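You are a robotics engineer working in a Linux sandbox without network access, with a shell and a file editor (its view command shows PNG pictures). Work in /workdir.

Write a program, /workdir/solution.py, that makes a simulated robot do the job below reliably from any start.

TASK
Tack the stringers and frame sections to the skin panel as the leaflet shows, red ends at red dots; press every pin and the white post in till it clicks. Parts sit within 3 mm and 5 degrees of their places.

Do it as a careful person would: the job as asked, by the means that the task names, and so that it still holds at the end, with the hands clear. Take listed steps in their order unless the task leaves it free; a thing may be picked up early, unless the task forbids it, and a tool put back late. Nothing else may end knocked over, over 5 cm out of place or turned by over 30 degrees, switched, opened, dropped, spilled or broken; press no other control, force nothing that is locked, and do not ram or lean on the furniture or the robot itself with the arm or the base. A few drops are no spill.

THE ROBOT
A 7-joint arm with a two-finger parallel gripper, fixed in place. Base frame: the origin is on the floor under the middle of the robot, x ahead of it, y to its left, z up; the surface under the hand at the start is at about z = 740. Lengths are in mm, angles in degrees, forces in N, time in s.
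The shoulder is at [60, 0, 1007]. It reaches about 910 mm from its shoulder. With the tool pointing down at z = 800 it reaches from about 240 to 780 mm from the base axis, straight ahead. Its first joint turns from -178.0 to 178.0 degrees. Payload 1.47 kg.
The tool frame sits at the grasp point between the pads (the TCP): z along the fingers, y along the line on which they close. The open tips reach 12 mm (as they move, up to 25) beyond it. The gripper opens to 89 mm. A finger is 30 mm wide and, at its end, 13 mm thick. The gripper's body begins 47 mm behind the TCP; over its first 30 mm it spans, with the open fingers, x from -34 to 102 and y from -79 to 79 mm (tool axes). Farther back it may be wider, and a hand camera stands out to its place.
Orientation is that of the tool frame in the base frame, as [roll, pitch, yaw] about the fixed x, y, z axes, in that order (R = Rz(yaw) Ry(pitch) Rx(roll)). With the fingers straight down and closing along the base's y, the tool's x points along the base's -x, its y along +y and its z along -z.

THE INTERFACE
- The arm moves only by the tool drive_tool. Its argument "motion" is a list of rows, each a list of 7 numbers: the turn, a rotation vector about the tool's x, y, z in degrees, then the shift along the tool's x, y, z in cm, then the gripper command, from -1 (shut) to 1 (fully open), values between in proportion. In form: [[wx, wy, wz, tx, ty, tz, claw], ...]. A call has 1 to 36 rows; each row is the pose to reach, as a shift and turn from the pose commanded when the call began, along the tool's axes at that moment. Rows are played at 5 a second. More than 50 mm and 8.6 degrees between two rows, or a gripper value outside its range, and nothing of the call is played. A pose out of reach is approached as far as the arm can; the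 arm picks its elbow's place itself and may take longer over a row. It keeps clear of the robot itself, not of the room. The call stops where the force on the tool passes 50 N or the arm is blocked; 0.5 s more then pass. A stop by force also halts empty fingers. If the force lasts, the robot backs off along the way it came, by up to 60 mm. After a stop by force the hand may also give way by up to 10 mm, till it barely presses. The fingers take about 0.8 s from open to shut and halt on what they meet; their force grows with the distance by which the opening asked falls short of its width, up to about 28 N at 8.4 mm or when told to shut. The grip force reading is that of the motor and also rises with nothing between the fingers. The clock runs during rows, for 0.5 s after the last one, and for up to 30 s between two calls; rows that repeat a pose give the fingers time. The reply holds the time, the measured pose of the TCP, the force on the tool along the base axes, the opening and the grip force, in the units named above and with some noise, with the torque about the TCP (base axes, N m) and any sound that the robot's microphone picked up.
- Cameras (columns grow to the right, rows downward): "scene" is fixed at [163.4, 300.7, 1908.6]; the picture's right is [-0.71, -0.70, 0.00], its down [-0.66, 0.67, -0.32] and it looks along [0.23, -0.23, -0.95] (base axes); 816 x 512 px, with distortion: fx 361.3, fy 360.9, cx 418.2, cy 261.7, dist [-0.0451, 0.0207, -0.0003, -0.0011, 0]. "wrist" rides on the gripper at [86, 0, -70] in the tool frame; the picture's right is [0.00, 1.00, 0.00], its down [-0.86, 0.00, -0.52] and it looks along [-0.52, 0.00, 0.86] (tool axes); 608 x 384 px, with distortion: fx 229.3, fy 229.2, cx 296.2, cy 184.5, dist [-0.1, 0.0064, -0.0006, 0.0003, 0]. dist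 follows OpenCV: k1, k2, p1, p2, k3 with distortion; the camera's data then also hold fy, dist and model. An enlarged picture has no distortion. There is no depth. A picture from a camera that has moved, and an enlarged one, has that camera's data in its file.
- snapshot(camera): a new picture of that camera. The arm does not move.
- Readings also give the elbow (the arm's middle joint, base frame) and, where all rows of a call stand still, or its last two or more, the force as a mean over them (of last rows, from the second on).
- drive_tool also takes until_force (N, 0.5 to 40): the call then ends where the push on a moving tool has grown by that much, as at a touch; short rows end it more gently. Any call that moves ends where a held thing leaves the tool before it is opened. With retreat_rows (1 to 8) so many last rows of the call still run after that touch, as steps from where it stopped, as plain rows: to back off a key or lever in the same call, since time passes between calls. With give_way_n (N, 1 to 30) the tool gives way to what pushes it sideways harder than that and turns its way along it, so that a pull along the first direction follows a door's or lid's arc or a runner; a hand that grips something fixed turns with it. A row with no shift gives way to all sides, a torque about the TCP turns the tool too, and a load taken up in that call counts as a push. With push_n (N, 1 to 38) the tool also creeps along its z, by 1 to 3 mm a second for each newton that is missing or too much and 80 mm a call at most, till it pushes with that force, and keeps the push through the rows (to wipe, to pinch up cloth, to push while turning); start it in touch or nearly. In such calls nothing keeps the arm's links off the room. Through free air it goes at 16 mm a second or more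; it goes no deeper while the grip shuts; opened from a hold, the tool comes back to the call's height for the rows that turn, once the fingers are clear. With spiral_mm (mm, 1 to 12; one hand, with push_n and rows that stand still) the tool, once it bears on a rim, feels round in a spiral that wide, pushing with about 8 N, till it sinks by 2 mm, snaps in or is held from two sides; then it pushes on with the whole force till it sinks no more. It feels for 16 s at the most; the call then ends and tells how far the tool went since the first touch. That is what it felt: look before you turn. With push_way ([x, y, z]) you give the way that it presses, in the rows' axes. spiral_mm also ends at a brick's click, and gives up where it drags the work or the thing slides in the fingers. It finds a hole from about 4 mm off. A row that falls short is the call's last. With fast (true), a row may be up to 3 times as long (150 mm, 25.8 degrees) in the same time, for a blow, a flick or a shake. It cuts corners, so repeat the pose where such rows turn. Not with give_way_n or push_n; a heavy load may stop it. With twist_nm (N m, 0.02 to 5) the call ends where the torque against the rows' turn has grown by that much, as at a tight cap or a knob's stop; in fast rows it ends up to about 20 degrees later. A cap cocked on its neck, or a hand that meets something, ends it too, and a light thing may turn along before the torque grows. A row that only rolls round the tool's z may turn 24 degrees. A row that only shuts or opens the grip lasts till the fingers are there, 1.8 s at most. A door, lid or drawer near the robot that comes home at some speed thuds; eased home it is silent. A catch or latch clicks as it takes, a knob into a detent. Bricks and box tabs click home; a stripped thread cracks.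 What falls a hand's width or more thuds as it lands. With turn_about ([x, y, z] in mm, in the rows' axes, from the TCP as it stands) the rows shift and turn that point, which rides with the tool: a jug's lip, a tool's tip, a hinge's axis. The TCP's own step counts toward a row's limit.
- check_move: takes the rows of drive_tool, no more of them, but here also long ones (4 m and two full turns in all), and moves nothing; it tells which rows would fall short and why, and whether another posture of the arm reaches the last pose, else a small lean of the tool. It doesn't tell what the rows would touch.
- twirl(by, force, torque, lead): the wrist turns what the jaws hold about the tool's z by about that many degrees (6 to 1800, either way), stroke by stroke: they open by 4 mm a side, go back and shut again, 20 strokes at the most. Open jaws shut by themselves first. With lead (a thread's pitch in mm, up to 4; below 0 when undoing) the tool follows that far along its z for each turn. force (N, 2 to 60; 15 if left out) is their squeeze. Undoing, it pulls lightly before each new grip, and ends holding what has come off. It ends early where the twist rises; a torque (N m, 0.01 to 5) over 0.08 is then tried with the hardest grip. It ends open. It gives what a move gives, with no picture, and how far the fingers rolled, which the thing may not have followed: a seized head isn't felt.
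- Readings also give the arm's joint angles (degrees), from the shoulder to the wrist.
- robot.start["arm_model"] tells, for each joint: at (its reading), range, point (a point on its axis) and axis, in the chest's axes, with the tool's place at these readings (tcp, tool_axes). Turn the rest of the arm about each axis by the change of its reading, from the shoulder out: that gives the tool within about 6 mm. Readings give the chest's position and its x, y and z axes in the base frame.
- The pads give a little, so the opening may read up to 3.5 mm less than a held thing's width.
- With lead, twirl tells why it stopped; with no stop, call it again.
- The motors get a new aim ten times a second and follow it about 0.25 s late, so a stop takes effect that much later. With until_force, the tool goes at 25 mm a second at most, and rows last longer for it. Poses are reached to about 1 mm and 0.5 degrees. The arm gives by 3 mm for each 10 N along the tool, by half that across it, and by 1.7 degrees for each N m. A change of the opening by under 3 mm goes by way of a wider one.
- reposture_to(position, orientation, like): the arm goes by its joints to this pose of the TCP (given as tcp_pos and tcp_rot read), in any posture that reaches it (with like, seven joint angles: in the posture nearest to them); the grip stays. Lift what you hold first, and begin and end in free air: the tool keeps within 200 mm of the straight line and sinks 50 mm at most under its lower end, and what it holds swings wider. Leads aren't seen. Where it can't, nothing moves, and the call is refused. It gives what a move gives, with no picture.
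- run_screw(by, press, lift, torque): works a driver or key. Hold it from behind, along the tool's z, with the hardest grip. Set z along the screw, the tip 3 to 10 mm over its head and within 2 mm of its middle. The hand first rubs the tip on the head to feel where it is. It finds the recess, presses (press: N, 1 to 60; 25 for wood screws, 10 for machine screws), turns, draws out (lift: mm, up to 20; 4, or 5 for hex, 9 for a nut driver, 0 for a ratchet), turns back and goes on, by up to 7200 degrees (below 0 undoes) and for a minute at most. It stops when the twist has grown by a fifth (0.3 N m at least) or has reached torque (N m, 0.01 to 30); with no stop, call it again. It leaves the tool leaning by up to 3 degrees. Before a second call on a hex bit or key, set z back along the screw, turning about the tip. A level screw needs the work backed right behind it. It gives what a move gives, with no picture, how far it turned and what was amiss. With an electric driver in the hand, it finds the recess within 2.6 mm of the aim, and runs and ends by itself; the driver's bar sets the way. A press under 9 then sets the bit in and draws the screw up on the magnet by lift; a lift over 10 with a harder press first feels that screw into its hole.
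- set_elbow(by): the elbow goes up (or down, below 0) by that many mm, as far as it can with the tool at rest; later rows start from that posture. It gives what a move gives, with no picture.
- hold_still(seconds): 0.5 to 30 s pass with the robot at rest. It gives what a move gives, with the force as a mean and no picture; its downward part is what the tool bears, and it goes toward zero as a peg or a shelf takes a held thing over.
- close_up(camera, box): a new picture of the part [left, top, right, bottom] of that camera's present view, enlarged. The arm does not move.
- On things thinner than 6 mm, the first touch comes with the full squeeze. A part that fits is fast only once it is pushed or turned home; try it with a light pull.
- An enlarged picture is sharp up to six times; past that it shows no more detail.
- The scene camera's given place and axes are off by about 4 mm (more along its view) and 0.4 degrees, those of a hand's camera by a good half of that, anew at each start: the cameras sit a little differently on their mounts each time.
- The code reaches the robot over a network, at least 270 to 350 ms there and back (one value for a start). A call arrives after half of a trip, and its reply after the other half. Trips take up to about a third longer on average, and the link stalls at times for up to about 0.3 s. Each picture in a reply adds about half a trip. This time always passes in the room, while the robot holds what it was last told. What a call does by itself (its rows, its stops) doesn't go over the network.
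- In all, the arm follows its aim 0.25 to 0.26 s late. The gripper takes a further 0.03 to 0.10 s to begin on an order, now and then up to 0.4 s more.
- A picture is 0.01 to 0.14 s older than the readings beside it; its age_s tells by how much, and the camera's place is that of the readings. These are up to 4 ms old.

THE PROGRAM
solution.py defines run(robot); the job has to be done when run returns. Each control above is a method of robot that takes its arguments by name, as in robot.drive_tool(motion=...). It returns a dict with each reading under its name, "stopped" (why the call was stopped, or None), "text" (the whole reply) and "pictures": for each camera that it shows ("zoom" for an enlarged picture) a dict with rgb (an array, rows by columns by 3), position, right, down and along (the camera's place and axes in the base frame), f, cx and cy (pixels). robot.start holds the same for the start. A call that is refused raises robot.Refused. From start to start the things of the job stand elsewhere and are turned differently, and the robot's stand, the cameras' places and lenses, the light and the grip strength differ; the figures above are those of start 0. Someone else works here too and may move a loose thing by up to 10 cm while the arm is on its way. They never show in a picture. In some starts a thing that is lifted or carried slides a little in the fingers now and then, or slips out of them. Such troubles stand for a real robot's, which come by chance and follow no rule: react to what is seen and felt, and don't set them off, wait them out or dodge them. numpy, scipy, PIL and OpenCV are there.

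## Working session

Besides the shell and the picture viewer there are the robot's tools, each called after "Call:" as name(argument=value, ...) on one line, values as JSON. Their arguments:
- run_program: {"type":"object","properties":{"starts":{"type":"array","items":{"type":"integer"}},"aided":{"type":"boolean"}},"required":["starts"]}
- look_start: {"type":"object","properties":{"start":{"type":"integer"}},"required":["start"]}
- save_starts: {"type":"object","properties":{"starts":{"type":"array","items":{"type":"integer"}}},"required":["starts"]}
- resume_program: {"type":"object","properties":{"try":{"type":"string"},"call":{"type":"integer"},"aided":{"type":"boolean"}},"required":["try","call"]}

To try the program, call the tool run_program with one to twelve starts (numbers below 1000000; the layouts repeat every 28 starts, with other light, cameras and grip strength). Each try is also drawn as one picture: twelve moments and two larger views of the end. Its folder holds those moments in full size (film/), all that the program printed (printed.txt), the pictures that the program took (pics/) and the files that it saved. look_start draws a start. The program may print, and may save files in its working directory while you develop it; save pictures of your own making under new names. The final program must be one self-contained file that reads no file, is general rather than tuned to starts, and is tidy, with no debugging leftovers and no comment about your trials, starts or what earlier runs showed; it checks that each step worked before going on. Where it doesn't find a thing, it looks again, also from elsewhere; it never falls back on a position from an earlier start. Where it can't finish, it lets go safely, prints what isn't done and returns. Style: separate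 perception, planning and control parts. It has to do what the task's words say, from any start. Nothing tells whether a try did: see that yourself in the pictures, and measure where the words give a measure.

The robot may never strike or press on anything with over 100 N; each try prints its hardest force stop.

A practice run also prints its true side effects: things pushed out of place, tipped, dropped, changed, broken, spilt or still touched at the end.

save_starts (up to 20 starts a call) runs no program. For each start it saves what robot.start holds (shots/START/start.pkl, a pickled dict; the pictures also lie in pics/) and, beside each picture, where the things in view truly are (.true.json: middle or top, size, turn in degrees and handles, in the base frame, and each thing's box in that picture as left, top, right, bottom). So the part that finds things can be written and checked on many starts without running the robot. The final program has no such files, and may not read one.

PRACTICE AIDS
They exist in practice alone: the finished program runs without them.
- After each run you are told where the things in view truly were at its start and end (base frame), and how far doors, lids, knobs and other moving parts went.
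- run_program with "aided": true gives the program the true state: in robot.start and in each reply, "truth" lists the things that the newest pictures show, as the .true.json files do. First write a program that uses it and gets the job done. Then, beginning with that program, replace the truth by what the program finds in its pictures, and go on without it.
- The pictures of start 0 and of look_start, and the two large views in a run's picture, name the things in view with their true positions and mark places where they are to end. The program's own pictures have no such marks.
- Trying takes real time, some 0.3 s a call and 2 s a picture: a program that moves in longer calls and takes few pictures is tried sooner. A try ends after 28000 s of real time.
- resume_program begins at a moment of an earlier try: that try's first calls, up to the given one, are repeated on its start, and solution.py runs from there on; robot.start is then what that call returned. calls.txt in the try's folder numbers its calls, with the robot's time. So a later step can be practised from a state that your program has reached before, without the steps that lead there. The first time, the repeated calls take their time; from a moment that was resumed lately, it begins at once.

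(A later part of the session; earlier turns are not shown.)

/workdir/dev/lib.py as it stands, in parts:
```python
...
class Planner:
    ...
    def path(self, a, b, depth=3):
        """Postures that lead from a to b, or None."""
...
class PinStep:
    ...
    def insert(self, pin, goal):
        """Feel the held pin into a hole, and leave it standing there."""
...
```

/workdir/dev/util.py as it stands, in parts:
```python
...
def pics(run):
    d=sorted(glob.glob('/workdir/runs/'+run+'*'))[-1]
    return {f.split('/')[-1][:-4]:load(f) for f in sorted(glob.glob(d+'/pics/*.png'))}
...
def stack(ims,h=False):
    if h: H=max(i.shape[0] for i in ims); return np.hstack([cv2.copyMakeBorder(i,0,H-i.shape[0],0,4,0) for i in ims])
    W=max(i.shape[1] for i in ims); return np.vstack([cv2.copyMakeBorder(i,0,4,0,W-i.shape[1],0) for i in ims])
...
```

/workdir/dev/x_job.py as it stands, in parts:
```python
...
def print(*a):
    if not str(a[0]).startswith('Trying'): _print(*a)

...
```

```bash
cd /workdir && cat src/00_head.py src/10_drawing.py src/20_view.py src/25_panel.py
```

```text
"""Tack two stringers and two frame sections to the skin panel, then set the white post.

Parts of this file: geometry, the drawing of the workpiece and its bench, perception,
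planning, control, and the job itself. Lengths are in mm, angles in radians unless a
name or a docstring says degrees, forces in N.
"""
import functools
import itertools
from dataclasses import dataclass

import cv2
import numpy as np
from scipy.optimize import least_squares
from scipy.spatial.transform import Rotation


class Trouble(Exception):
    """A step did not work; the caller may look again and retry."""


# ======================================================================================
# Geometry
# ======================================================================================

UP = np.array([0.0, 0.0, 1.0])
DEG = np.pi / 180


def unit(v):
    v = np.asarray(v, float)
    return v / (np.linalg.norm(v, axis=-1, keepdims=True) + 1e-12)


def heading(angle):
    """Level unit vectors at these bearings."""
    return np.stack([np.cos(angle), np.sin(angle), np.zeros_like(angle, float)], -1)


def bearing(v):
    return np.arctan2(v[1], v[0])


def wrap(angle):
    return (angle + np.pi) % (2 * np.pi) - np.pi


def angle_between(a, b):
    return np.arccos(np.clip(np.dot(unit(a), unit(b)), -1, 1))


def rot_x(angle):
    return turn(np.asarray(angle, float)[..., None] * [1, 0, 0])


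def rot_y(angle):
    a = np.asarray(angle, float)
    c, s, o, i = np.cos(a), np.sin(a), np.zeros_like(a), np.ones_like(a)
    return np.stack([c, o, s, o, i, o, -s, o, c], -1).reshape(a.shape + (3, 3))


def rot_z(angle):
    a = np.asarray(angle, float)
    c, s, o, i = np.cos(a), np.sin(a), np.zeros_like(a), np.ones_like(a)
    return np.stack([c, -s, o, s, c, o, o, o, i], -1).reshape(a.shape + (3, 3))


def turn(rotvec):
    return Rotation.from_rotvec(rotvec).as_matrix()


def turn_between(a, b):
    """The least turn that takes direction a to direction b."""
    axis = np.cross(a, b)
    return turn(unit(axis) * np.arctan2(np.linalg.norm(axis), np.dot(a, b)))


def attitude(facing, tilt=0.0):
    """Tool axes with the fingers down and the camera toward a bearing, then raised by tilt."""
    return rot_z(facing) @ rot_y(-tilt) @ np.diag([1.0, -1.0, -1.0])


class Pose:
    """A place p and axes R (columns). Calling it maps local points to the parent frame."""

    def __init__(self, p=(0, 0, 0), R=None):
        self.p = np.array(p, float)
        self.R = np.eye(3) if R is None else np.array(R, float)

    def __call__(self, points):
        return np.asarray(points, float) @ self.R.T + self.p

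    def __matmul__(self, other):
        return Pose(self(other.p), self.R @ other.R)

    def local(self, points):
        return (np.asarray(points, float) - self.p) @ self.R

    def inverse(self):
        return Pose(-self.p @ self.R, self.R.T)

    def shifted(self, by):
        return Pose(self.p + by, self.R)

    def raised(self, by):
        return self.shifted(UP * by)

    def nudged(self, step):
        """Shifted by step[:3] and turned by step[3:], both along its own axes."""
        return self @ Pose(step[:3], turn(step[3:6]))

    def offset(self, other):
        """Shift and rotation vector from this pose to another, along its own axes."""
        return self.local(other.p), Rotation.from_matrix(self.R.T @ other.R).as_rotvec()

    def aligned(self, other):
        """Moved to another pose's place and x axis, without rolling about that axis."""
        return Pose(other.p, turn_between(self.axis, other.axis) @ self.R)

    @property
    def axis(self):
        return self.R[:, 0]

    @property
    def roll(self):
        return np.arctan2(self.R[2, 1], self.R[2, 2])


def pose_along(p, axis):
    """A pose with its x along axis and its y level."""
    x = unit(axis)
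    y = unit(np.cross(UP, x)) if abs(x[2]) < 0.9999 else np.array([0.0, 1.0, 0.0])
    y = unit(y - x * (x @ y))
    return Pose(p, np.column_stack([x, y, np.cross(x, y)]))


@dataclass
class Solid:
    """A box, or a cylinder along its x, by its middle and half sizes."""
    pose: Pose
    half: np.ndarray
    round: bool = False

    def at(self, pose):
        return Solid(pose @ self.pose, self.half, self.round)

    def corners(self):
        """Points whose convex hull is the solid."""
        if self.round:
            a = np.arange(12) * np.pi / 6
            shape = [(x, y, z) for x in (-1, 1) for y, z in zip(np.cos(a), np.sin(a))]
        else:
            shape = list(itertools.product((-1, 1), repeat=3))
        return self.pose(np.array(shape) * self.half)

    def surface(self, step=12.0):
        """Points on the faces of the box round it."""
        return self.pose(shell(*[(-half, half) for half in self.half], step))


def box(x, y, z):
    """A box from its spans."""
    spans = np.array([x, y, z], float)
    return Solid(Pose(spans.mean(1)), np.ptp(spans, axis=1) / 2)


def rod(x, radius):
    return Solid(Pose([np.mean(x), 0, 0]), np.array([np.ptp(x) / 2, radius, radius]), True)


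def shell(x, y, z, step):
    """Points on the faces of a box given by its spans."""
    axes = [np.linspace(a, b, int(np.ceil(abs(b - a) / step)) + 1) for a, b in (x, y, z)]
    grid = np.stack(np.meshgrid(*axes, indexing="ij"), -1)
    inner = np.zeros(grid.shape[:3], bool)
    inner[1:-1, 1:-1, 1:-1] = True
    return grid[~inner]


# ======================================================================================
# The drawing: parts, panel and bench
# ======================================================================================
# Panel frame: origin in the middle of the skin, x toward the leaflet, y to the left.

@dataclass(eq=False)
class PinKind:
    """A turned part. Its x runs from the head to the point; outline lists (x, radius)."""
    name: str
    outline: list
    shoulder: float
    solids: list
    holes: list
    seat: float
    droop: float
    rack_holes: list

    @property
    def head(self):
        return self.outline[0][0]

    @property
    def point(self):
        return self.outline[-1][0]

    @property
    def radius(self):
        return max(r for _, r in self.outline)

    @property
    def shank(self):
        return self.point - self.shoulder

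    @property
    def balance(self):
        return (self.head + self.shoulder) / 2

    def beads(self):
        """Rows of (x, radius): balls along its axis that fill it but for its sharp edges."""
        thick = np.linspace(self.head + 4, self.shoulder - 4, 8)
        stations = np.r_[thick, np.linspace(self.shoulder + 3, self.point - 2, 3)]
        radii = np.interp(stations, *np.array(self.outline).T)
        radii[:8] = np.minimum(self.radius - 1, np.minimum(thick - self.head, self.shoulder - thick) + 1)
        return np.c_[stations, radii]

    def hull(self):
        """Points all over its thick part."""
        stations = np.linspace(self.head + 0.5, self.shoulder - 0.5, 11)
        return np.array([(s, r * np.cos(a), r * np.sin(a)) for a in np.arange(12) * np.pi / 6
                         for s, r in zip(stations, np.interp(stations, *np.array(self.outline).T))])

    @property
    def places(self):
        return [Pose([x, y, self.seat + self.shoulder], rot_y(np.pi / 2)) for x, y in self.holes]

    @property
    def rack_places(self):
        return [Pose([x, y, RACK_Z + self.shoulder], rot_y(np.pi / 2)) for x, y in self.rack_holes]

    def lying(self, spot, direction):
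        """Its middle and axis at rest on a level surface, where its point droops a little."""
        height = self.radius + (self.head + 8) * self.droop
        return spot + height * UP, unit(unit(direction * [1, 1, 0]) - self.droop * UP)


@dataclass(eq=False)
class BarKind:
    """A Z-section. Its x runs along its holes, away from the red end; y is toward the web.

    Besides upright it can rest on its side, or like a roof, at the given rolls about its x.
    At its stations the fingers find the whole section.
    """
    name: str
    half_length: float
    height: float
    flange: float
    edge: float
    web: tuple
    lip: float
    feet: list
    holes: list
    places: list
    stations: tuple
    side_roll: float
    roof_roll: float

    def solids(self):
        along = (-self.half_length, self.half_length)
        return ([box(foot, (self.edge, self.web[1]), (0, self.flange)) for foot in self.feet]
                + [box(foot, self.web, (0, self.height)) for foot in self.feet]
                + [box(along, self.web, (ARCH_HEIGHT, self.height))] * (len(self.feet) > 1)
                + [box(along, (self.web[0], self.lip), (self.height - 3, self.height))])

    def hull(self):
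        """Points all over it."""
        return np.vstack([solid.surface() for solid in self.solids])

    @property
    def section(self):
        """The corners of its cross-section, from the flange's edge round to its top."""
        return np.array([(0, self.edge, 0), (0, self.web[1], 0), (0, self.lip, self.height - 2),
                         (0, self.lip, self.height), (0, self.web[0], self.height),
                         (0, self.edge, self.flange)], float)

    @property
    def slices(self):
        """(stations, corners) of the full section, and of what is left of it over the arches."""
        full = np.concatenate([np.linspace(a + 16, b - 10, int(b - a) // 22) for a, b in self.feet])
        arches = [(a[1] + b[0]) / 2 + s for a, b in zip(self.feet, self.feet[1:]) for s in (-5, 5)]
        rail = np.vstack([self.section[2:5], [(0, y, ARCH_HEIGHT) for y in self.web]])
        return [(full, self.section)] + [(np.array(arches), rail)] * bool(arches)

    @property
    def spine(self):
        """The y midway between the two faces that the fingers grip."""
        return (self.web[0] + self.lip) / 2

    @property
    def cap(self):
        """The middle of the top of the red end."""
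        return np.array([7 - self.half_length, self.spine, self.height])


def tack_pin(name, shank, holes, seat):
    outline = [(-25, 6.5), (-24.5, 7), (-21, 7), (-20, 6), (7, 6), (11, 4.5),
               (11, shank), (20.5, shank), (25, 0.5)]
    solids = [rod((-25, -21), 7), rod((-21, 11), 6), rod((11, 25), shank)]
    rack_holes = [(x, y) for y in (385, -385) for x in range(-105, 106, 42)]
    return PinKind(name, outline, 11, solids, holes, seat, 0.048, rack_holes)


STRINGER = BarKind("stringer", 160, 22, 2, -8.5, (9, 12), 18.7, [(-160, 160)],
                   [(-150, 3.2), (-120, 2.6), (0, 2.6), (120, 2.6), (150, 3.2)],
                   [Pose([x, 0, 0], rot_z(-np.pi / 2)) for x in (50, -50)],
                   (0, 20, -20, 40, -40), -73 * DEG, 133 * DEG)
FRAME = BarKind("frame section", 115, 40, 2.5, -11, (19, 22), 29,
                [(-115, -64), (-26.5, 36.5), (73, 115)],
                [(-108, 3.3), (-88, 3.4), (0, 3.4), (88, 3.4), (108, 3.3)],
                [Pose([0, y, 0]) for y in (65, -65)], (5, -10, 20), -79 * DEG, 129 * DEG)
ARCH_HEIGHT = 26
GOLD = tack_pin("gold pin", 2.0, [(x, y) for x in (50, -50) for y in (120, 0, -120)],
                STRINGER.flange)
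BLACK = tack_pin("black pin", 2.8, [(x, y) for y in (65, -65) for x in (88, 0, -88)],
                 FRAME.flange)
POST = PinKind("white post",
               [(-21, 8.5), (-20.5, 9), (-18, 9), (-15.5, 6.5), (3.5, 6.5), (5.5, 9), (9, 9),
                (9, 2.9), (17, 2.9), (21, 1)],
               9, [rod((-21, -17), 9), rod((-17, 5), 6.5), rod((5, 9), 9), rod((9, 21), 2.9)],
               [(0, 130)], 0.0, 0.0, [(-135, -270)])
PIN_KINDS = (GOLD, BLACK, POST)
ORDER = (STRINGER, GOLD, FRAME, BLACK, POST)

SKIN_HOLES = np.array([(x, y, 0) for kind in PIN_KINDS for x, y in kind.holes], float)
RED_DOTS = np.array([(50, 165, 0), (-50, 165, 0), (-121, 65, 0), (-121, -65, 0)], float)
DOWELS = [place([kind.holes[end][0], 0, 0])
          for kind in (STRINGER, FRAME) for place in kind.places for end in (0, -1)]
SKIN_HALF = (125, 175)
BENCH_Z, RACK_Z = -22.0, -4.0
BENCH_X, BENCH_Y = (-200, 470), (-650, 650)
NOMINAL_BENCH_HEIGHT = 740.0

PANEL_BASE = box((-131, 131), (-181, 181), (BENCH_Z, 0))
RACKS = [box((-125, 125), (y - 18, y + 18), (BENCH_Z, RACK_Z)) for y in (385, -385)] + [
    box((-151, -119), (-286, -254), (BENCH_Z, RACK_Z))]
LEAFLET_HALF_WIDTH = 210
LEAFLET_SLOPE = Pose(R=rot_y(35 * DEG))
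LEAFLET = box((-3, 300), (-214, 214), (-2, 335)).at(LEAFLET_SLOPE)
EASEL = [solid.at(LEAFLET.pose.inverse()) for solid in (
    box((-3, 8), (-213, 213), (-2, 335)).at(LEAFLET_SLOPE),
    box((-3, 300), (-165, 165), (-2, 335)).at(LEAFLET_SLOPE),
    box((0, 203), (-212, 212), (0, 2)))]
LEAFLET_ZONE = box((0, 320), (-320, 320), (0, 350)).at(Pose([225, 0, BENCH_Z]) @ LEAFLET_SLOPE)
SURROUNDINGS = [
    box((325, 460), (-585, -445), (BENCH_Z, BENCH_Z + 40)),
    box((335, 460), (410, 560), (BENCH_Z, BENCH_Z + 60)),
    box((480, 900), (-2000, 2000), (BENCH_Z, 1500)),
    box((-200, 480), (720, 1500), (BENCH_Z, 80)),
    box((-200, 480), (-1500, -720), (BENCH_Z, 80))]


ROUGH_SCORE = 0.3


@dataclass(eq=False)
class Thing:
    """A part somewhere on the bench; its score tells how well its pose fits the pictures."""
    kind: object
    pose: Pose
    score: float = 1.0
    placed: bool = False

    @property
    def solids(self):
        return [solid.at(self.pose) for solid in self.kind.solids]

    @property
    def corners(self):
        return np.vstack([solid.corners() for solid in self.solids])

    @property
    def upright(self):
        """Whether a bar is known to stand flat on its flange."""
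        return self.score > ROUGH_SCORE and self.pose.R[2, 2] > 1 - 1e-9


# ======================================================================================
# Perception: pictures
# ======================================================================================

class View:
    """A picture with its camera, and the hand's state if the camera rides on the hand."""

    def __init__(self, picture, correction=None, tool=None, gap=None):
        self.rgb = np.asarray(picture["rgb"])[..., :3].astype(np.float32)
        u, _, v = np.linalg.svd(np.array([picture[k] for k in ("right", "down", "along")]).T)
        self.given = Pose(picture["position"], u @ v)
        self.camera = self.given @ (correction or Pose())
        self.focal = np.array([picture["f"], picture.get("fy", picture["f"])], float)
        self.centre = np.array([picture["cx"], picture["cy"]], float) - 0.25
        self.bulge = list(picture.get("dist", (0, 0)))[:2]
        self.tool, self.gap = tool, gap

    def project(self, points, camera=None):
        local = (camera or self.camera).local(points)
        flat = local[..., :2] / np.maximum(local[..., 2:], 1e-3)
        if any(self.bulge):
            r2 = np.minimum((flat ** 2).sum(-1, keepdims=True), 3.5)
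            flat *= 1 + r2 * (self.bulge[0] + r2 * self.bulge[1])
        return self.centre + self.focal * flat

    def rays(self, pixels):
        """Unit rays in the base frame through pixels of an undistorted picture."""
        flat = (np.asarray(pixels, float) - self.centre) / self.focal
        return unit(np.concatenate([flat, np.ones_like(flat[..., :1])], -1) @ self.camera.R.T)

    def on_level(self, pixels, z):
        rays = self.rays(pixels)
        return self.camera.p + rays * (z - self.camera.p[2]) / np.minimum(rays[..., 2:], -1e-3)

    def scale(self, point):
        """Pixels per mm at a point."""
        return self.focal[0] / self.camera.local(point)[..., 2]

    def read(self, image, pixels, outside=np.nan):
        """Interpolated values of an image, of this picture's size, at these pixels."""
        shape = pixels.shape[:-1]
        flat = np.clip(pixels.reshape(-1, 2), -9e3, 9e3).astype(np.float32)
        count = len(flat)
        rows = np.resize(flat, (count // 1024 + 1, 1024, 2))
        values = cv2.remap(image, rows, None, cv2.INTER_LINEAR, borderValue=(outside,) * 4)
        return values.reshape((-1,) + image.shape[2:])[:count].reshape(shape + image.shape[2:])

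    def sample(self, image, points, outside=np.nan):
        return self.read(image, self.project(points), outside)

    def cover(self, hulls, grow=0):
        """Mask of the pixels covered by the convex hulls of some point sets."""
        mask = np.zeros(self.rgb.shape[:2], np.uint8)
        for points in hulls:
            points = points[self.camera.local(points)[:, 2] > 5]
            if len(points) > 2:
                outline = cv2.convexHull(np.clip(self.project(points), -2e4, 2e4).astype(np.float32))
                cv2.fillConvexPoly(mask, np.round(outline * 8).astype(np.int32), 1, shift=3)
        return cv2.dilate(mask, disc(grow)) > 0

    def hand_mask(self, grow=4):
        """Mask of the pixels in which the hand sees itself."""
        if self.tool is None:
            return np.zeros(self.rgb.shape[:2], bool)
        face, tip = self.gap / 2, finger_reach(self.gap)
        parts = [box((-30, 33), (-56, 56), (-66, -47))]
        for side in (1, -1):
            parts += [box((-16, 16), (side * face, side * (face + 14)), (tip - 45, tip)),
                      box((-15, 15), (side * face, side * (face + 36)), (-60, tip - 42))]
        return self.cover([part.at(self.tool).corners() for part in parts], grow)


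def disc(radius):
    size = 2 * int(round(radius)) + 1
    return cv2.getStructuringElement(cv2.MORPH_ELLIPSE, (size, size))


def level_grid(frame, x, y, step, z=0.0):
    """Points (rows along x, columns along y) on a level of a frame."""
    xs, ys = np.meshgrid(np.arange(x[0], x[1] + step / 2, step),
                         np.arange(y[0], y[1] + step / 2, step), indexing="ij")
    return frame(np.stack([xs, ys, np.full_like(xs, z, float)], -1))


def blobs(mask):
    """Pixel index arrays (rows, columns) of a mask's connected parts, largest first."""
    count, labels, stats, _ = cv2.connectedComponentsWithStats(mask.astype(np.uint8))
    order = 1 + np.argsort(-stats[1:, cv2.CC_STAT_AREA])
    return [np.nonzero(labels == i) for i in order[:min(count, 80)]]


def is_green(rgb):
    r, g, b = np.moveaxis(rgb, -1, 0)
    return (g > 1.05 * r + 1) & (g > 1.14 * b) & (g < 1.85 * b)


def is_red(rgb):
    r, g, b = np.moveaxis(rgb, -1, 0)
    return (r > 1.6 * g + 8) & (r > 1.5 * b) & (g < 1.45 * b + 12)


def find_hole(view, frame, radius, search, lighter=0.0):
    """Middle of a dark round hole near the origin of a frame, in its xy plane, or None.

    `lighter` is a picture that is added to the lightness to bring out the hole's rim.
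    """
    step = radius / 10
    reach = search + 1.8 * radius
    grid = level_grid(frame, (-reach, reach), (-reach, reach), step)
    patch = view.sample(np.log(view.rgb[..., 1] + 12) + lighter, grid)
    hidden = view.sample(view.hand_mask().astype(np.float32), grid, 1.0) > 0
    patch[hidden] = np.nan
    if np.isnan(patch).mean() > 0.6:
        return None
    r = np.hypot(*np.mgrid[-17:18, -17:18])
    model = np.clip(r - 9.5, 0, 1).astype(np.float32)
    lost = cv2.matchTemplate(np.isnan(patch).astype(np.float32), (r < 14).astype(np.float32),
                             cv2.TM_CCORR) > 0.5
    patch = np.nan_to_num(patch, nan=float(np.nanmedian(patch)))
    fit = cv2.matchTemplate(patch, cv2.GaussianBlur(model, (0, 0), 1.2), cv2.TM_CCOEFF_NORMED)
    fit[lost] = 0
    i, j = np.unravel_index(fit.argmax(), fit.shape)
    if fit[i, j] < 0.6 or not (0 < i < fit.shape[0] - 1 and 0 < j < fit.shape[1] - 1):
        return None
    window = patch[i:i + 35, j:j + 35]
    if np.median(window[r > 12]) - np.median(window[r < 7]) < 0.15:
        return None
    di, dj = peak(fit[i - 1:i + 2, j]), peak(fit[i, j - 1:j + 2])
    return grid[i + 17, j + 17] + frame.R @ [di * step, dj * step, 0]


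def peak(three):
    """Offset of a parabola's top from the middle one of three samples."""
    a, b, c = three
    return np.clip((a - c) / (2 * np.minimum(a - 2 * b + c, -1e-9)), -1, 1)


# ======================================================================================
# Perception: the panel, and the hand camera's true mounting
# ======================================================================================

def green_patch(views, z):
    """Points of the largest green area that the views show on a level, within reach."""
    grid = level_grid(Pose(), (-500, 1000), (-900, 900), 3, z)
    green = np.zeros(grid.shape[:2], bool)
    for view in views:
        green |= is_green(view.sample(view.rgb, grid, 0.0))
    green &= np.linalg.norm(grid[..., :2], axis=-1) < 950
    parts = blobs(cv2.morphologyEx(green.astype(np.uint8), cv2.MORPH_OPEN, disc(5)))
    return grid[parts[0]] if parts and len(parts[0][0]) > 600 else None


def find_panel(view, z):
    """The panel's pose from a view of all of it: its green oblong, turned by the red dots."""
    patch = green_patch([view], z)
    if patch is None:
        return None
    middle, size, angle = cv2.minAreaRect(patch[:, :2].astype(np.float32))
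    if abs(np.sort(size) - 2 * np.array(SKIN_HALF)).max() > 25:
        return None
    across = angle * DEG + (0 if size[0] < size[1] else np.pi / 2)
    red = (view.rgb[..., 0] + 10) / (view.rgb[..., 1] + 10)

    def dots_seen(pose):
        return sum(view.sample(red, level_grid(pose @ Pose(dot), (-7, 7), (-7, 7), 1), 0.0)
                   .max() > 1.25 for dot in RED_DOTS)
    pose = max((Pose([*middle, z], rot_z(across + half)) for half in (0, np.pi)), key=dots_seen)
    return pose if dots_seen(pose) >= 2 else None


def calibrate(views, panel, search):
    """Fit the panel's pose and the camera's mounting error to the skin's holes in all views.

    Returns the pose, the correction and the typical residual in mm.
    """
    sightings = []
    for view in views:
        found = [(hole, find_hole(view, panel @ Pose(hole), 2.6, search)) for hole in SKIN_HOLES]
        found = [(hole, view.project(seen)) for hole, seen in found if seen is not None]
        if len(found) >= 3:
            sightings.append((view, *map(np.array, zip(*found))))
    if not sightings:
        raise Trouble("the skin's holes are not seen")

    def unpack(x):
        return panel.nudged(np.r_[x[:3], 0, 0, x[3] / 200]), Pose(x[4:7], turn(x[7:] / 200))

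    def errors(x):
        pose, correction = unpack(x)
        return np.concatenate([
            (view.project(pose(holes), view.given @ correction) - pixels).ravel()
            / view.scale(pose.p) for view, holes, pixels in sightings])

    def with_prior(x):
        return np.r_[errors(x), x[4:7] * 0.04, x[7:] * 0.1]
    x = least_squares(with_prior, np.zeros(10)).x
    x = least_squares(with_prior, x, loss="cauchy", f_scale=0.25).x
    return (*unpack(x), float(np.median(abs(errors(x)))))
```

```bash
cd /workdir && cat src/70_lookout.py src/80_job.py; cat dev/show.py dev/util.py
```

```text
# ======================================================================================
# Control: carrying the camera about to find things
# ======================================================================================

SURVEY_TILES = [(-85, -490), (195, -490), (195, -230), (-85, -230), (-60, 0), (130, 0),
                (-85, 230), (195, 230), (195, 490), (-85, 490)]


class Missing(Trouble):
    """A thing is not where it was thought to be."""

    def __init__(self, thing, what="is not where it was seen"):
        super().__init__(f"a {thing.kind.name} {what}")
        self.thing = thing


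class Lookout:
    """Takes the hand camera to where it sees what is asked for."""

    def __init__(self, arm, bench):
        self.arm, self.bench = arm, bench
        self.camera = HandCamera(arm)
        self.surveys = 0

    def planner(self):
        return Planner(self.arm.kin, self.bench.obstacles())

    def can_face(self, target, distance, toward=UP, facings=None):
        """Bring the camera to a distance from a target, about in the direction `toward`.

        Returns whether there is a place to look from.
        """
        planner = self.planner()
        return any(self.arm.travel(planner, pose, q) for farther in (0, 50, 120)
                   for pose, q in planner.viewpoints(self.camera.mount, target, distance + farther,
                                                     self.arm.joints, toward, facings)[:4])

    def face(self, *view):
        if not self.can_face(*view):
            raise Trouble("no place to look from")

    def around(self, target, radius):
        return self.camera.shoot(target + radius * heading(np.arange(8) * np.pi / 4))

    def in_hand(self, hold):
        """A picture of the pin between the fingers."""
        room = box((-36, 36), (-12, 12), (-12, 12))
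        return self.camera.shoot(room.at(self.arm.pose @ hold.part).corners())

    def locate_panel(self):
        """Find the panel from above, then measure it and the camera's mounting together."""
        level = NOMINAL_BENCH_HEIGHT - BENCH_Z
        patch = green_patch([View(p) for p in self.arm.robot.start["pictures"].values()], level)
        guesses = [] if patch is None else [patch.mean(0)]
        guesses += list(450 * heading(np.radians([0, 50, -50, 100, -100])) + level * UP)
        for guess in guesses:
            for _ in range(2):
                self.face(guess, 400)
                view = self.around(guess, 420)
                self.bench.panel = find_panel(view, level)
                if self.bench.panel and self._measure_panel():
                    return
                self.bench.panel = None
                patch = green_patch([view], level)
                if patch is None:
                    break
                guess = patch.mean(0)
        raise Trouble("the skin panel is not found")

    def _measure_panel(self):
        panel, views = self.bench.panel, []
        ahead = bearing(panel.axis)
        for x, y, toward, facing in ((0, 70, (0, 0, 1), 0), (0, 55, (0, 0.7, 1), 90),
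                                     (0, 0, (0.6, 0, 1), 0), (0, -55, (0, -0.7, 1), -90),
                                     (0, -70, (0, 0, 1), 0)):
            target = panel([x, y, 0])
            self.face(target, 225, panel.R @ unit(toward),
                      ahead + (facing + np.array([0, 25, -25])) * DEG)
            views.append(self.around(target, 105))
        try:
            panel, _, _ = calibrate(views, panel, 9)
            self.bench.panel, self.camera.correction, error = calibrate(views, panel, 7)
        except Trouble:
            return False
        return error < 0.5

    def survey(self):
        """Look over the whole bench, each time from other angles, and note every loose part."""
        panel, views = self.bench.panel, []
        toward = panel.R @ unit(UP + 0.35 * (self.surveys > 0) * heading(2.1 * self.surveys))
        self.surveys += 1
        for x, y in SURVEY_TILES:
            if self.can_face(panel([x, y, BENCH_Z]), 370, toward,
                             bearing(panel.axis) + np.radians([0, 15, -15, 40, -40])):
                views.append(self.camera.shoot(panel(
                    [(x + a, y + b, BENCH_Z) for a in (-140, 140) for b in (-190, 190)])))
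        self.bench.forget(*self.bench.loose())
        studies = [Study(view, self.bench) for view in views]
        if self.bench.leaflet is LEAFLET_ZONE:
            self.bench.leaflet = find_leaflet(studies, panel)
        note_bars(studies, self.bench)
        for view in views:
            note_pins(Study(view, self.bench), self.bench)

    def search(self, point):
        """Look widely round a point, and note what lies there now."""
        self.face(point, 380)
        note_bars([Study(self.around(point, 250), self.bench, self.bench.loose())], self.bench)
        note_pins(Study(self.around(point, 150), self.bench), self.bench)

    def inspect_bar(self, bar):
        """Measure a bar: on its holes if it stands upright, else on its outline from three sides."""
        level, studies = pose_along(bar.pose.p, bar.pose.axis), []
        reach = bar.kind.half_length + 15
        for lean in (-0.5, 0, 0.7):
            self.face(level.p, 270, unit(UP + lean * level.R[:, 1]),
                      bearing(level.axis) + np.radians([90, -90, 60, -60, 120, -120]))
            view = self.camera.shoot(box((-reach, reach), (-45, 45), (-10, 40)).at(level).corners())
            studies.append(Study(view, self.bench, [bar]))
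            if len(studies) == 3:
                bar.pose, bar.score = fit_fallen_bar(studies, bar)
            if len(studies) > 1 and bar.pose.R[2, 2] > 0.99:
                pose = fit_upright_bar(studies[:2], self.bench, bar)
                if pose is not None:
                    bar.pose, bar.score = pose, 1.0
                    return
        if bar.score < 0.55:
            raise Missing(bar)

    def sight_lines(self, pin):
        """Directions to see a pin from: the freest first, then those that differ from them."""
        across = pose_along(pin.pose.p, pin.pose.axis).R[:, 1]
        across *= np.sign(across @ (self.arm.pose.p - pin.pose.p)) or 1
        lean = 0.5 + 0.3 * abs(pin.pose.axis[2])
        angles = bearing(across) + np.radians([0, 180, 90, -90, 45, -135, 135, -45])
        lines = np.vstack([unit(UP + lean * heading(angles)), UP])
        sight = pin_body(pin)[:, None, None] + np.arange(8, 60, 4)[:, None, None] * lines
        blocked = self.bench.obstacles([pin]).distance(sight).min(1) < 3
        cost = blocked.mean(0) + 0.01 * np.arange(len(lines))
        for _ in lines:
            best = lines[cost.argmin()]
            cost[cost.argmin()] = np.inf
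            cost += 0.5 * ramp(lines @ best, 0.8, 1)
            yield best

    def inspect_pin(self, pin):
        """Measure a pin from two sides, or from four where it is hard to make out.

        Its neighbours are noted too. Returns it as seen now.
        """
        on_work = self.bench.level_under(pin.pose.p) > self.bench.top
        showing, others = [], []
        for toward in self.sight_lines(pin):
            if not self.can_face(pin.pose.p, 200, toward):
                continue
            study = Study(self.around(pin.pose.p, 75), self.bench)
            note_pins(study, self.bench)
            seen = self.bench.nearest(pin.kind, pin.pose.p, 30)
            if seen is None and not on_work:
                raise Missing(pin)
            (others if seen in (None, pin) else showing).append(study)
            pin, studies = seen or pin, others + showing
            if len(studies) == 4 or (len(studies) == 2 and not on_work):
                pin.pose, pin.score = pin_from_sides(studies, self.bench, pin)
                if len(studies) == 4 or pin.score > 0.6:
                    break
        else:
            if not others + showing:
                raise Trouble("no place to look from")
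            pin.pose, pin.score = pin_from_sides(others + showing, self.bench, pin)
        if pin.score < (0.3 if on_work else 0.45):
            raise Missing(pin)
        self.bench.things = [thing for thing in self.bench.things if thing.placed
                             or np.linalg.norm(thing.pose.p - pin.pose.p) > 9 + 9 * on_work
                             or thing.kind is not pin.kind] + [pin]
        return pin

    def confirm(self, thing):
        """From the hover above a thing, check that it is still there and refine its pose."""
        if isinstance(thing.kind, BarKind):
            if not thing.upright:
                return
            study = Study(self.around(thing.pose.p, 60), self.bench, [thing])
            nominal, seen = bar_holes([study], thing.kind, thing.pose, 3).transpose(1, 0, 2)
            if len(seen) and abs(seen - nominal).max() < 1.8:
                thing.pose = thing.pose.nudged([(seen - nominal)[:, 0].mean(), 0, 0, 0, 0, 0])
            elif study.shows(level_grid(thing.pose, (-6, 6), (-5, 5), 5, thing.kind.flange)).all():
                raise Missing(thing)
        else:
            study = Study(self.around(thing.pose.p, 45), self.bench)
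            pose, score = pin_nearby(study, self.bench, thing)
            if score < 0.35 or np.linalg.norm(pose.p - thing.pose.p) > 3:
                raise Missing(thing)
            thing.pose = pose
# ======================================================================================
# The job
# ======================================================================================

class Job:
    """The leaflet's steps in their order, each tried again until it has worked."""

    def __init__(self, robot):
        self.arm, self.bench = Arm(robot), Bench()
        self.lookout = Lookout(self.arm, self.bench)
        self.hand = Hand(self.arm, self.bench, self.lookout)

    def work(self):
        self.lookout.locate_panel()
        self.lookout.survey()
        for kind in ORDER:
            step = BarStep if isinstance(kind, BarKind) else PinStep
            for place in kind.places:
                self.fill(step(self.hand, kind, self.bench.panel @ place))

    def finish(self):
        """Leave the hand empty and well clear of the work."""
        self.hand.let_go()
        self.hand.rise(max(0.0, self.bench.top + 220 - self.arm.pose.p[2]))

    def undone(self):
        return [f"{self.bench.lacks(kind)} x {kind.name}" for kind in ORDER if self.bench.lacks(kind)]

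    def fill(self, step):
        """Do a step with one part after another, looking the bench over when none is left.

        A spot where things went wrong twice is tried again only after the next look round.
        """
        earlier = len(self.bench.misses)
        for round_ in range(5):
            if round_:
                self.lookout.survey()
            for _ in range(10):
                things = [thing for thing in self.bench.of(step.kind, placed=False)
                          if self.bench.misses_at(thing, earlier) < 2 + round_]
                if not things:
                    break
                if self.attempt(step, min(things, key=step.rank)):
                    return
        raise Trouble(f"a {step.kind.name} could not be set")

    def attempt(self, step, thing):
        """Do a step with a part, and tidy up after it if it fails. Returns whether it worked."""
        spot, known = thing.pose.p, len(self.bench.of(step.kind, placed=False))
        try:
            step.carry_out(thing)
            return True
        except Trouble as trouble:
            print("Trying again:", trouble)
            note('TROUBLE', str(trouble))
            self.bench.misses.append(spot)
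            self.recover(trouble, step.place.p)
        if len(self.bench.of(step.kind, placed=False)) < min(known, self.bench.lacks(step.kind)):
            self.lookout.survey()
        return False

    def recover(self, trouble, spot):
        """Empty the hand, then look where a thing went missing, or else at the given spot."""
        for _ in range(3):
            if isinstance(trouble, Missing):
                self.bench.forget(trouble.thing)
                spot = trouble.thing.pose.p
            try:
                self.hand.put_away()
                return self.lookout.search(spot)
            except Trouble as further:
                note('FURTHER', str(further))
                trouble = further
        if self.hand.held is not None:
            raise trouble


def run(robot):
    job = Job(robot)
    try:
        job.work()
    except (Trouble, robot.Refused) as trouble:
        print("Stopped:", trouble)
    finally:
        job.finish()
    print("Not done: " + ", ".join(job.undone()) if job.undone() else "All parts are set.")
import sys; sys.path.insert(0,'dev')
from lib import *; from util import *
# show.py RUN COLS SCALE n...  : pictures with the call numbers nearest (<=) to n, things drawn
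KINDS={k.name:k for k in ORDER}
def things(v): return [Thing(KINDS[t[0]],Pose(t[1],t[2]),t[4] if len(t)>4 else 1,t[3]) for t in v.meta.get('things',[])]
def drawn(v,T):
    im=v.rgb.astype(np.uint8)[...,::-1].copy()
    for t in T:
        for s in t.solids:
            c=s.corners()
            if (v.camera.local(c)[:,2]>20).all(): cv2.polylines(im,[np.round(cv2.convexHull(v.project(c).astype(np.float32))*8).astype(np.int32)],True,(255,0,0) if t.placed else (255,0,255),1,cv2.LINE_AA,3)
    return im
if __name__=='__main__':
    V,P,L=views(sys.argv[1]); cols=int(sys.argv[2]); sc=float(sys.argv[3]); ims=[]
    for a in sys.argv[4:]:
        lo,hi=(list(map(int,a.rstrip('r').split('-')))*2)[:2]
        for v in [v for v in V if lo<=v.n<=hi] or [[v for v in V if v.n<=hi][-1]]:
            im=drawn(v,[] if a.endswith('r') else things(v)); im=cv2.resize(im,(int(608*sc),int(384*sc)),interpolation=cv2.INTER_AREA); cv2.putText(im,str(v.n),(3,14),0,.5,(0,255,255),1); ims.append(im)
    cv2.imwrite('pics/a.png',stack([stack(ims[i:i+cols],True) for i in range(0,len(ims),cols)]))
import json,cv2,numpy as np,glob,pickle
def load(f):
    p=json.load(open(f[:-4]+'.json'))
    for k in ('position','right','down','along'): p[k]=np.array(p[k],float)
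    p['rgb']=cv2.imread(f)[:,:,::-1].copy(); return p
def pics(run):
    d=sorted(glob.glob('/workdir/runs/'+run+'*'))[-1]
    return {f.split('/')[-1][:-4]:load(f) for f in sorted(glob.glob(d+'/pics/*.png'))}
from scipy.spatial.transform import Rotation as Rot
def cam(p,x=None):
    R=np.array([p['right'],p['down'],p['along']]).T; U,_,V=np.linalg.svd(R); R=U@V
    if x is None: return p['position'],R
    return p['position']+R@x[:3],R@Rot.from_rotvec(x[3:6]).as_matrix()
def proj(p,X,x=None):
    c,R=cam(p,x); w=(np.asarray(X,float)-c)@R; a=w[...,0]/w[...,2]; b=w[...,1]/w[...,2]
    k=p.get('dist',[0,0]); r2=a*a+b*b; d=1+k[0]*r2+k[1]*r2*r2
    return np.stack([p['cx']-.25+p['f']*a*d,p['cy']-.25+p['f']*b*d],-1)
def plane(p,o,ea,eb,ra,rb,s,x=None,grid=10):
    A,B=np.meshgrid(np.arange(ra[0],ra[1],1/s),np.arange(rb[0],rb[1],1/s))
    X=np.array(o)+A[...,None]*np.array(ea)+B[...,None]*np.array(eb); uv=proj(p,X,x).astype(np.float32)
    im=cv2.remap(p['rgb'],uv[...,0],uv[...,1],cv2.INTER_CUBIC)[:,:,::-1].copy()
    if grid:
        for a in range(int(np.ceil(ra[0]/grid))*grid,int(ra[1]),grid):
            u=int(round((a-ra[0])*s)); im[::4,min(u,im.shape[1]-1)]=(255,0,0); cv2.putText(im,str(a),(u+1,10),0,.33,(255,0,255),1)
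        for b in range(int(np.ceil(rb[0]/grid))*grid,int(rb[1]),grid):
            v=int(round((b-rb[0])*s)); im[min(v,im.shape[0]-1),::4]=(255,0,0); cv2.putText(im,str(b),(1,v-1),0,.33,(255,0,255),1)
    return im
def stack(ims,h=False):
    if h: H=max(i.shape[0] for i in ims); return np.hstack([cv2.copyMakeBorder(i,0,H-i.shape[0],0,4,0) for i in ims])
    W=max(i.shape[1] for i in ims); return np.vstack([cv2.copyMakeBorder(i,0,4,0,W-i.shape[1],0) for i in ims])
def true_panel(s):
    from lib import Pose,rot_z
    T=json.load(open(f'/workdir/shots/{s}/pics/000_scene.true.json'))['things']+json.load(open(f'/workdir/shots/{s}/pics/000_wrist.true.json'))['things']
    fr=[t for t in T if t['name']=='frame section']
    a=np.radians(round((fr[0]['yaw']+90)/45)*45); R=rot_z(a)
    c=max((np.array(t['centre']) for t in fr),key=lambda c:c@R[:,1])
    return Pose(np.r_[(c+R@[-35.3,236,0])[:2],762.4],R)
def views(run):
    """list of (tag, View) of a logged run, panel, log"""
    from lib import Pose,View
    d=sorted(glob.glob('/workdir/runs/'+run+'*'))[0]; L=json.load(open(d+'/log.json'))
    C=Pose(*L['corr']) if 'corr' in L else None; out=[]
    fs=sorted(glob.glob(d+'/pics/*zoom.png'),key=lambda f:int(f.split('/')[-1].split('_')[0]))
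    for f,m in zip(fs,[p for p in L['pics'] if p['tag']!='truth']):
        T=Pose(m['pos'],Rot.from_euler('xyz',m['rot'],degrees=True).as_matrix()); v=View(dict(load(f),position=T(L.get('mount',[85.66,0,-70.25]))),C,T,m['gap']); v.tag=m['tag']; v.file=f; v.n=m['n']; v.meta=m; out.append(v)
    return out,(Pose(*L['panel']) if 'panel' in L else None),L
def true_pin(t):
    from lib import pose_along,heading,DEG,GOLD,BLACK,POST,UP
    k=GOLD if 'gold' in t['name'] else BLACK if 'black' in t['name'] else POST
    tl=t['tilt']*DEG
    return k,pose_along(np.array(t['centre'])+[0,0,.2],heading(np.float64((t['yaw']+90)*DEG))*np.sin(tl)-UP*np.cos(tl))
```

```bash
cd /workdir && python3 - <<'E'
import sys; sys.path.insert(0,'dev')
from util import *
P=pics('051_start15')
ims=[cv2.resize(p['rgb'][...,::-1],(608,384)) for p in P.values()]
cv2.imwrite('pics/a.png',stack([stack(ims[i:i+3],True) for i in range(0,len(ims),3)]))
print(list(P))
E
```

```text
['000_scene', '000_wrist', '006_zoom', '009_zoom', '013_zoom', '018_zoom', '022_zoom', '031_zoom', '039_zoom']
```

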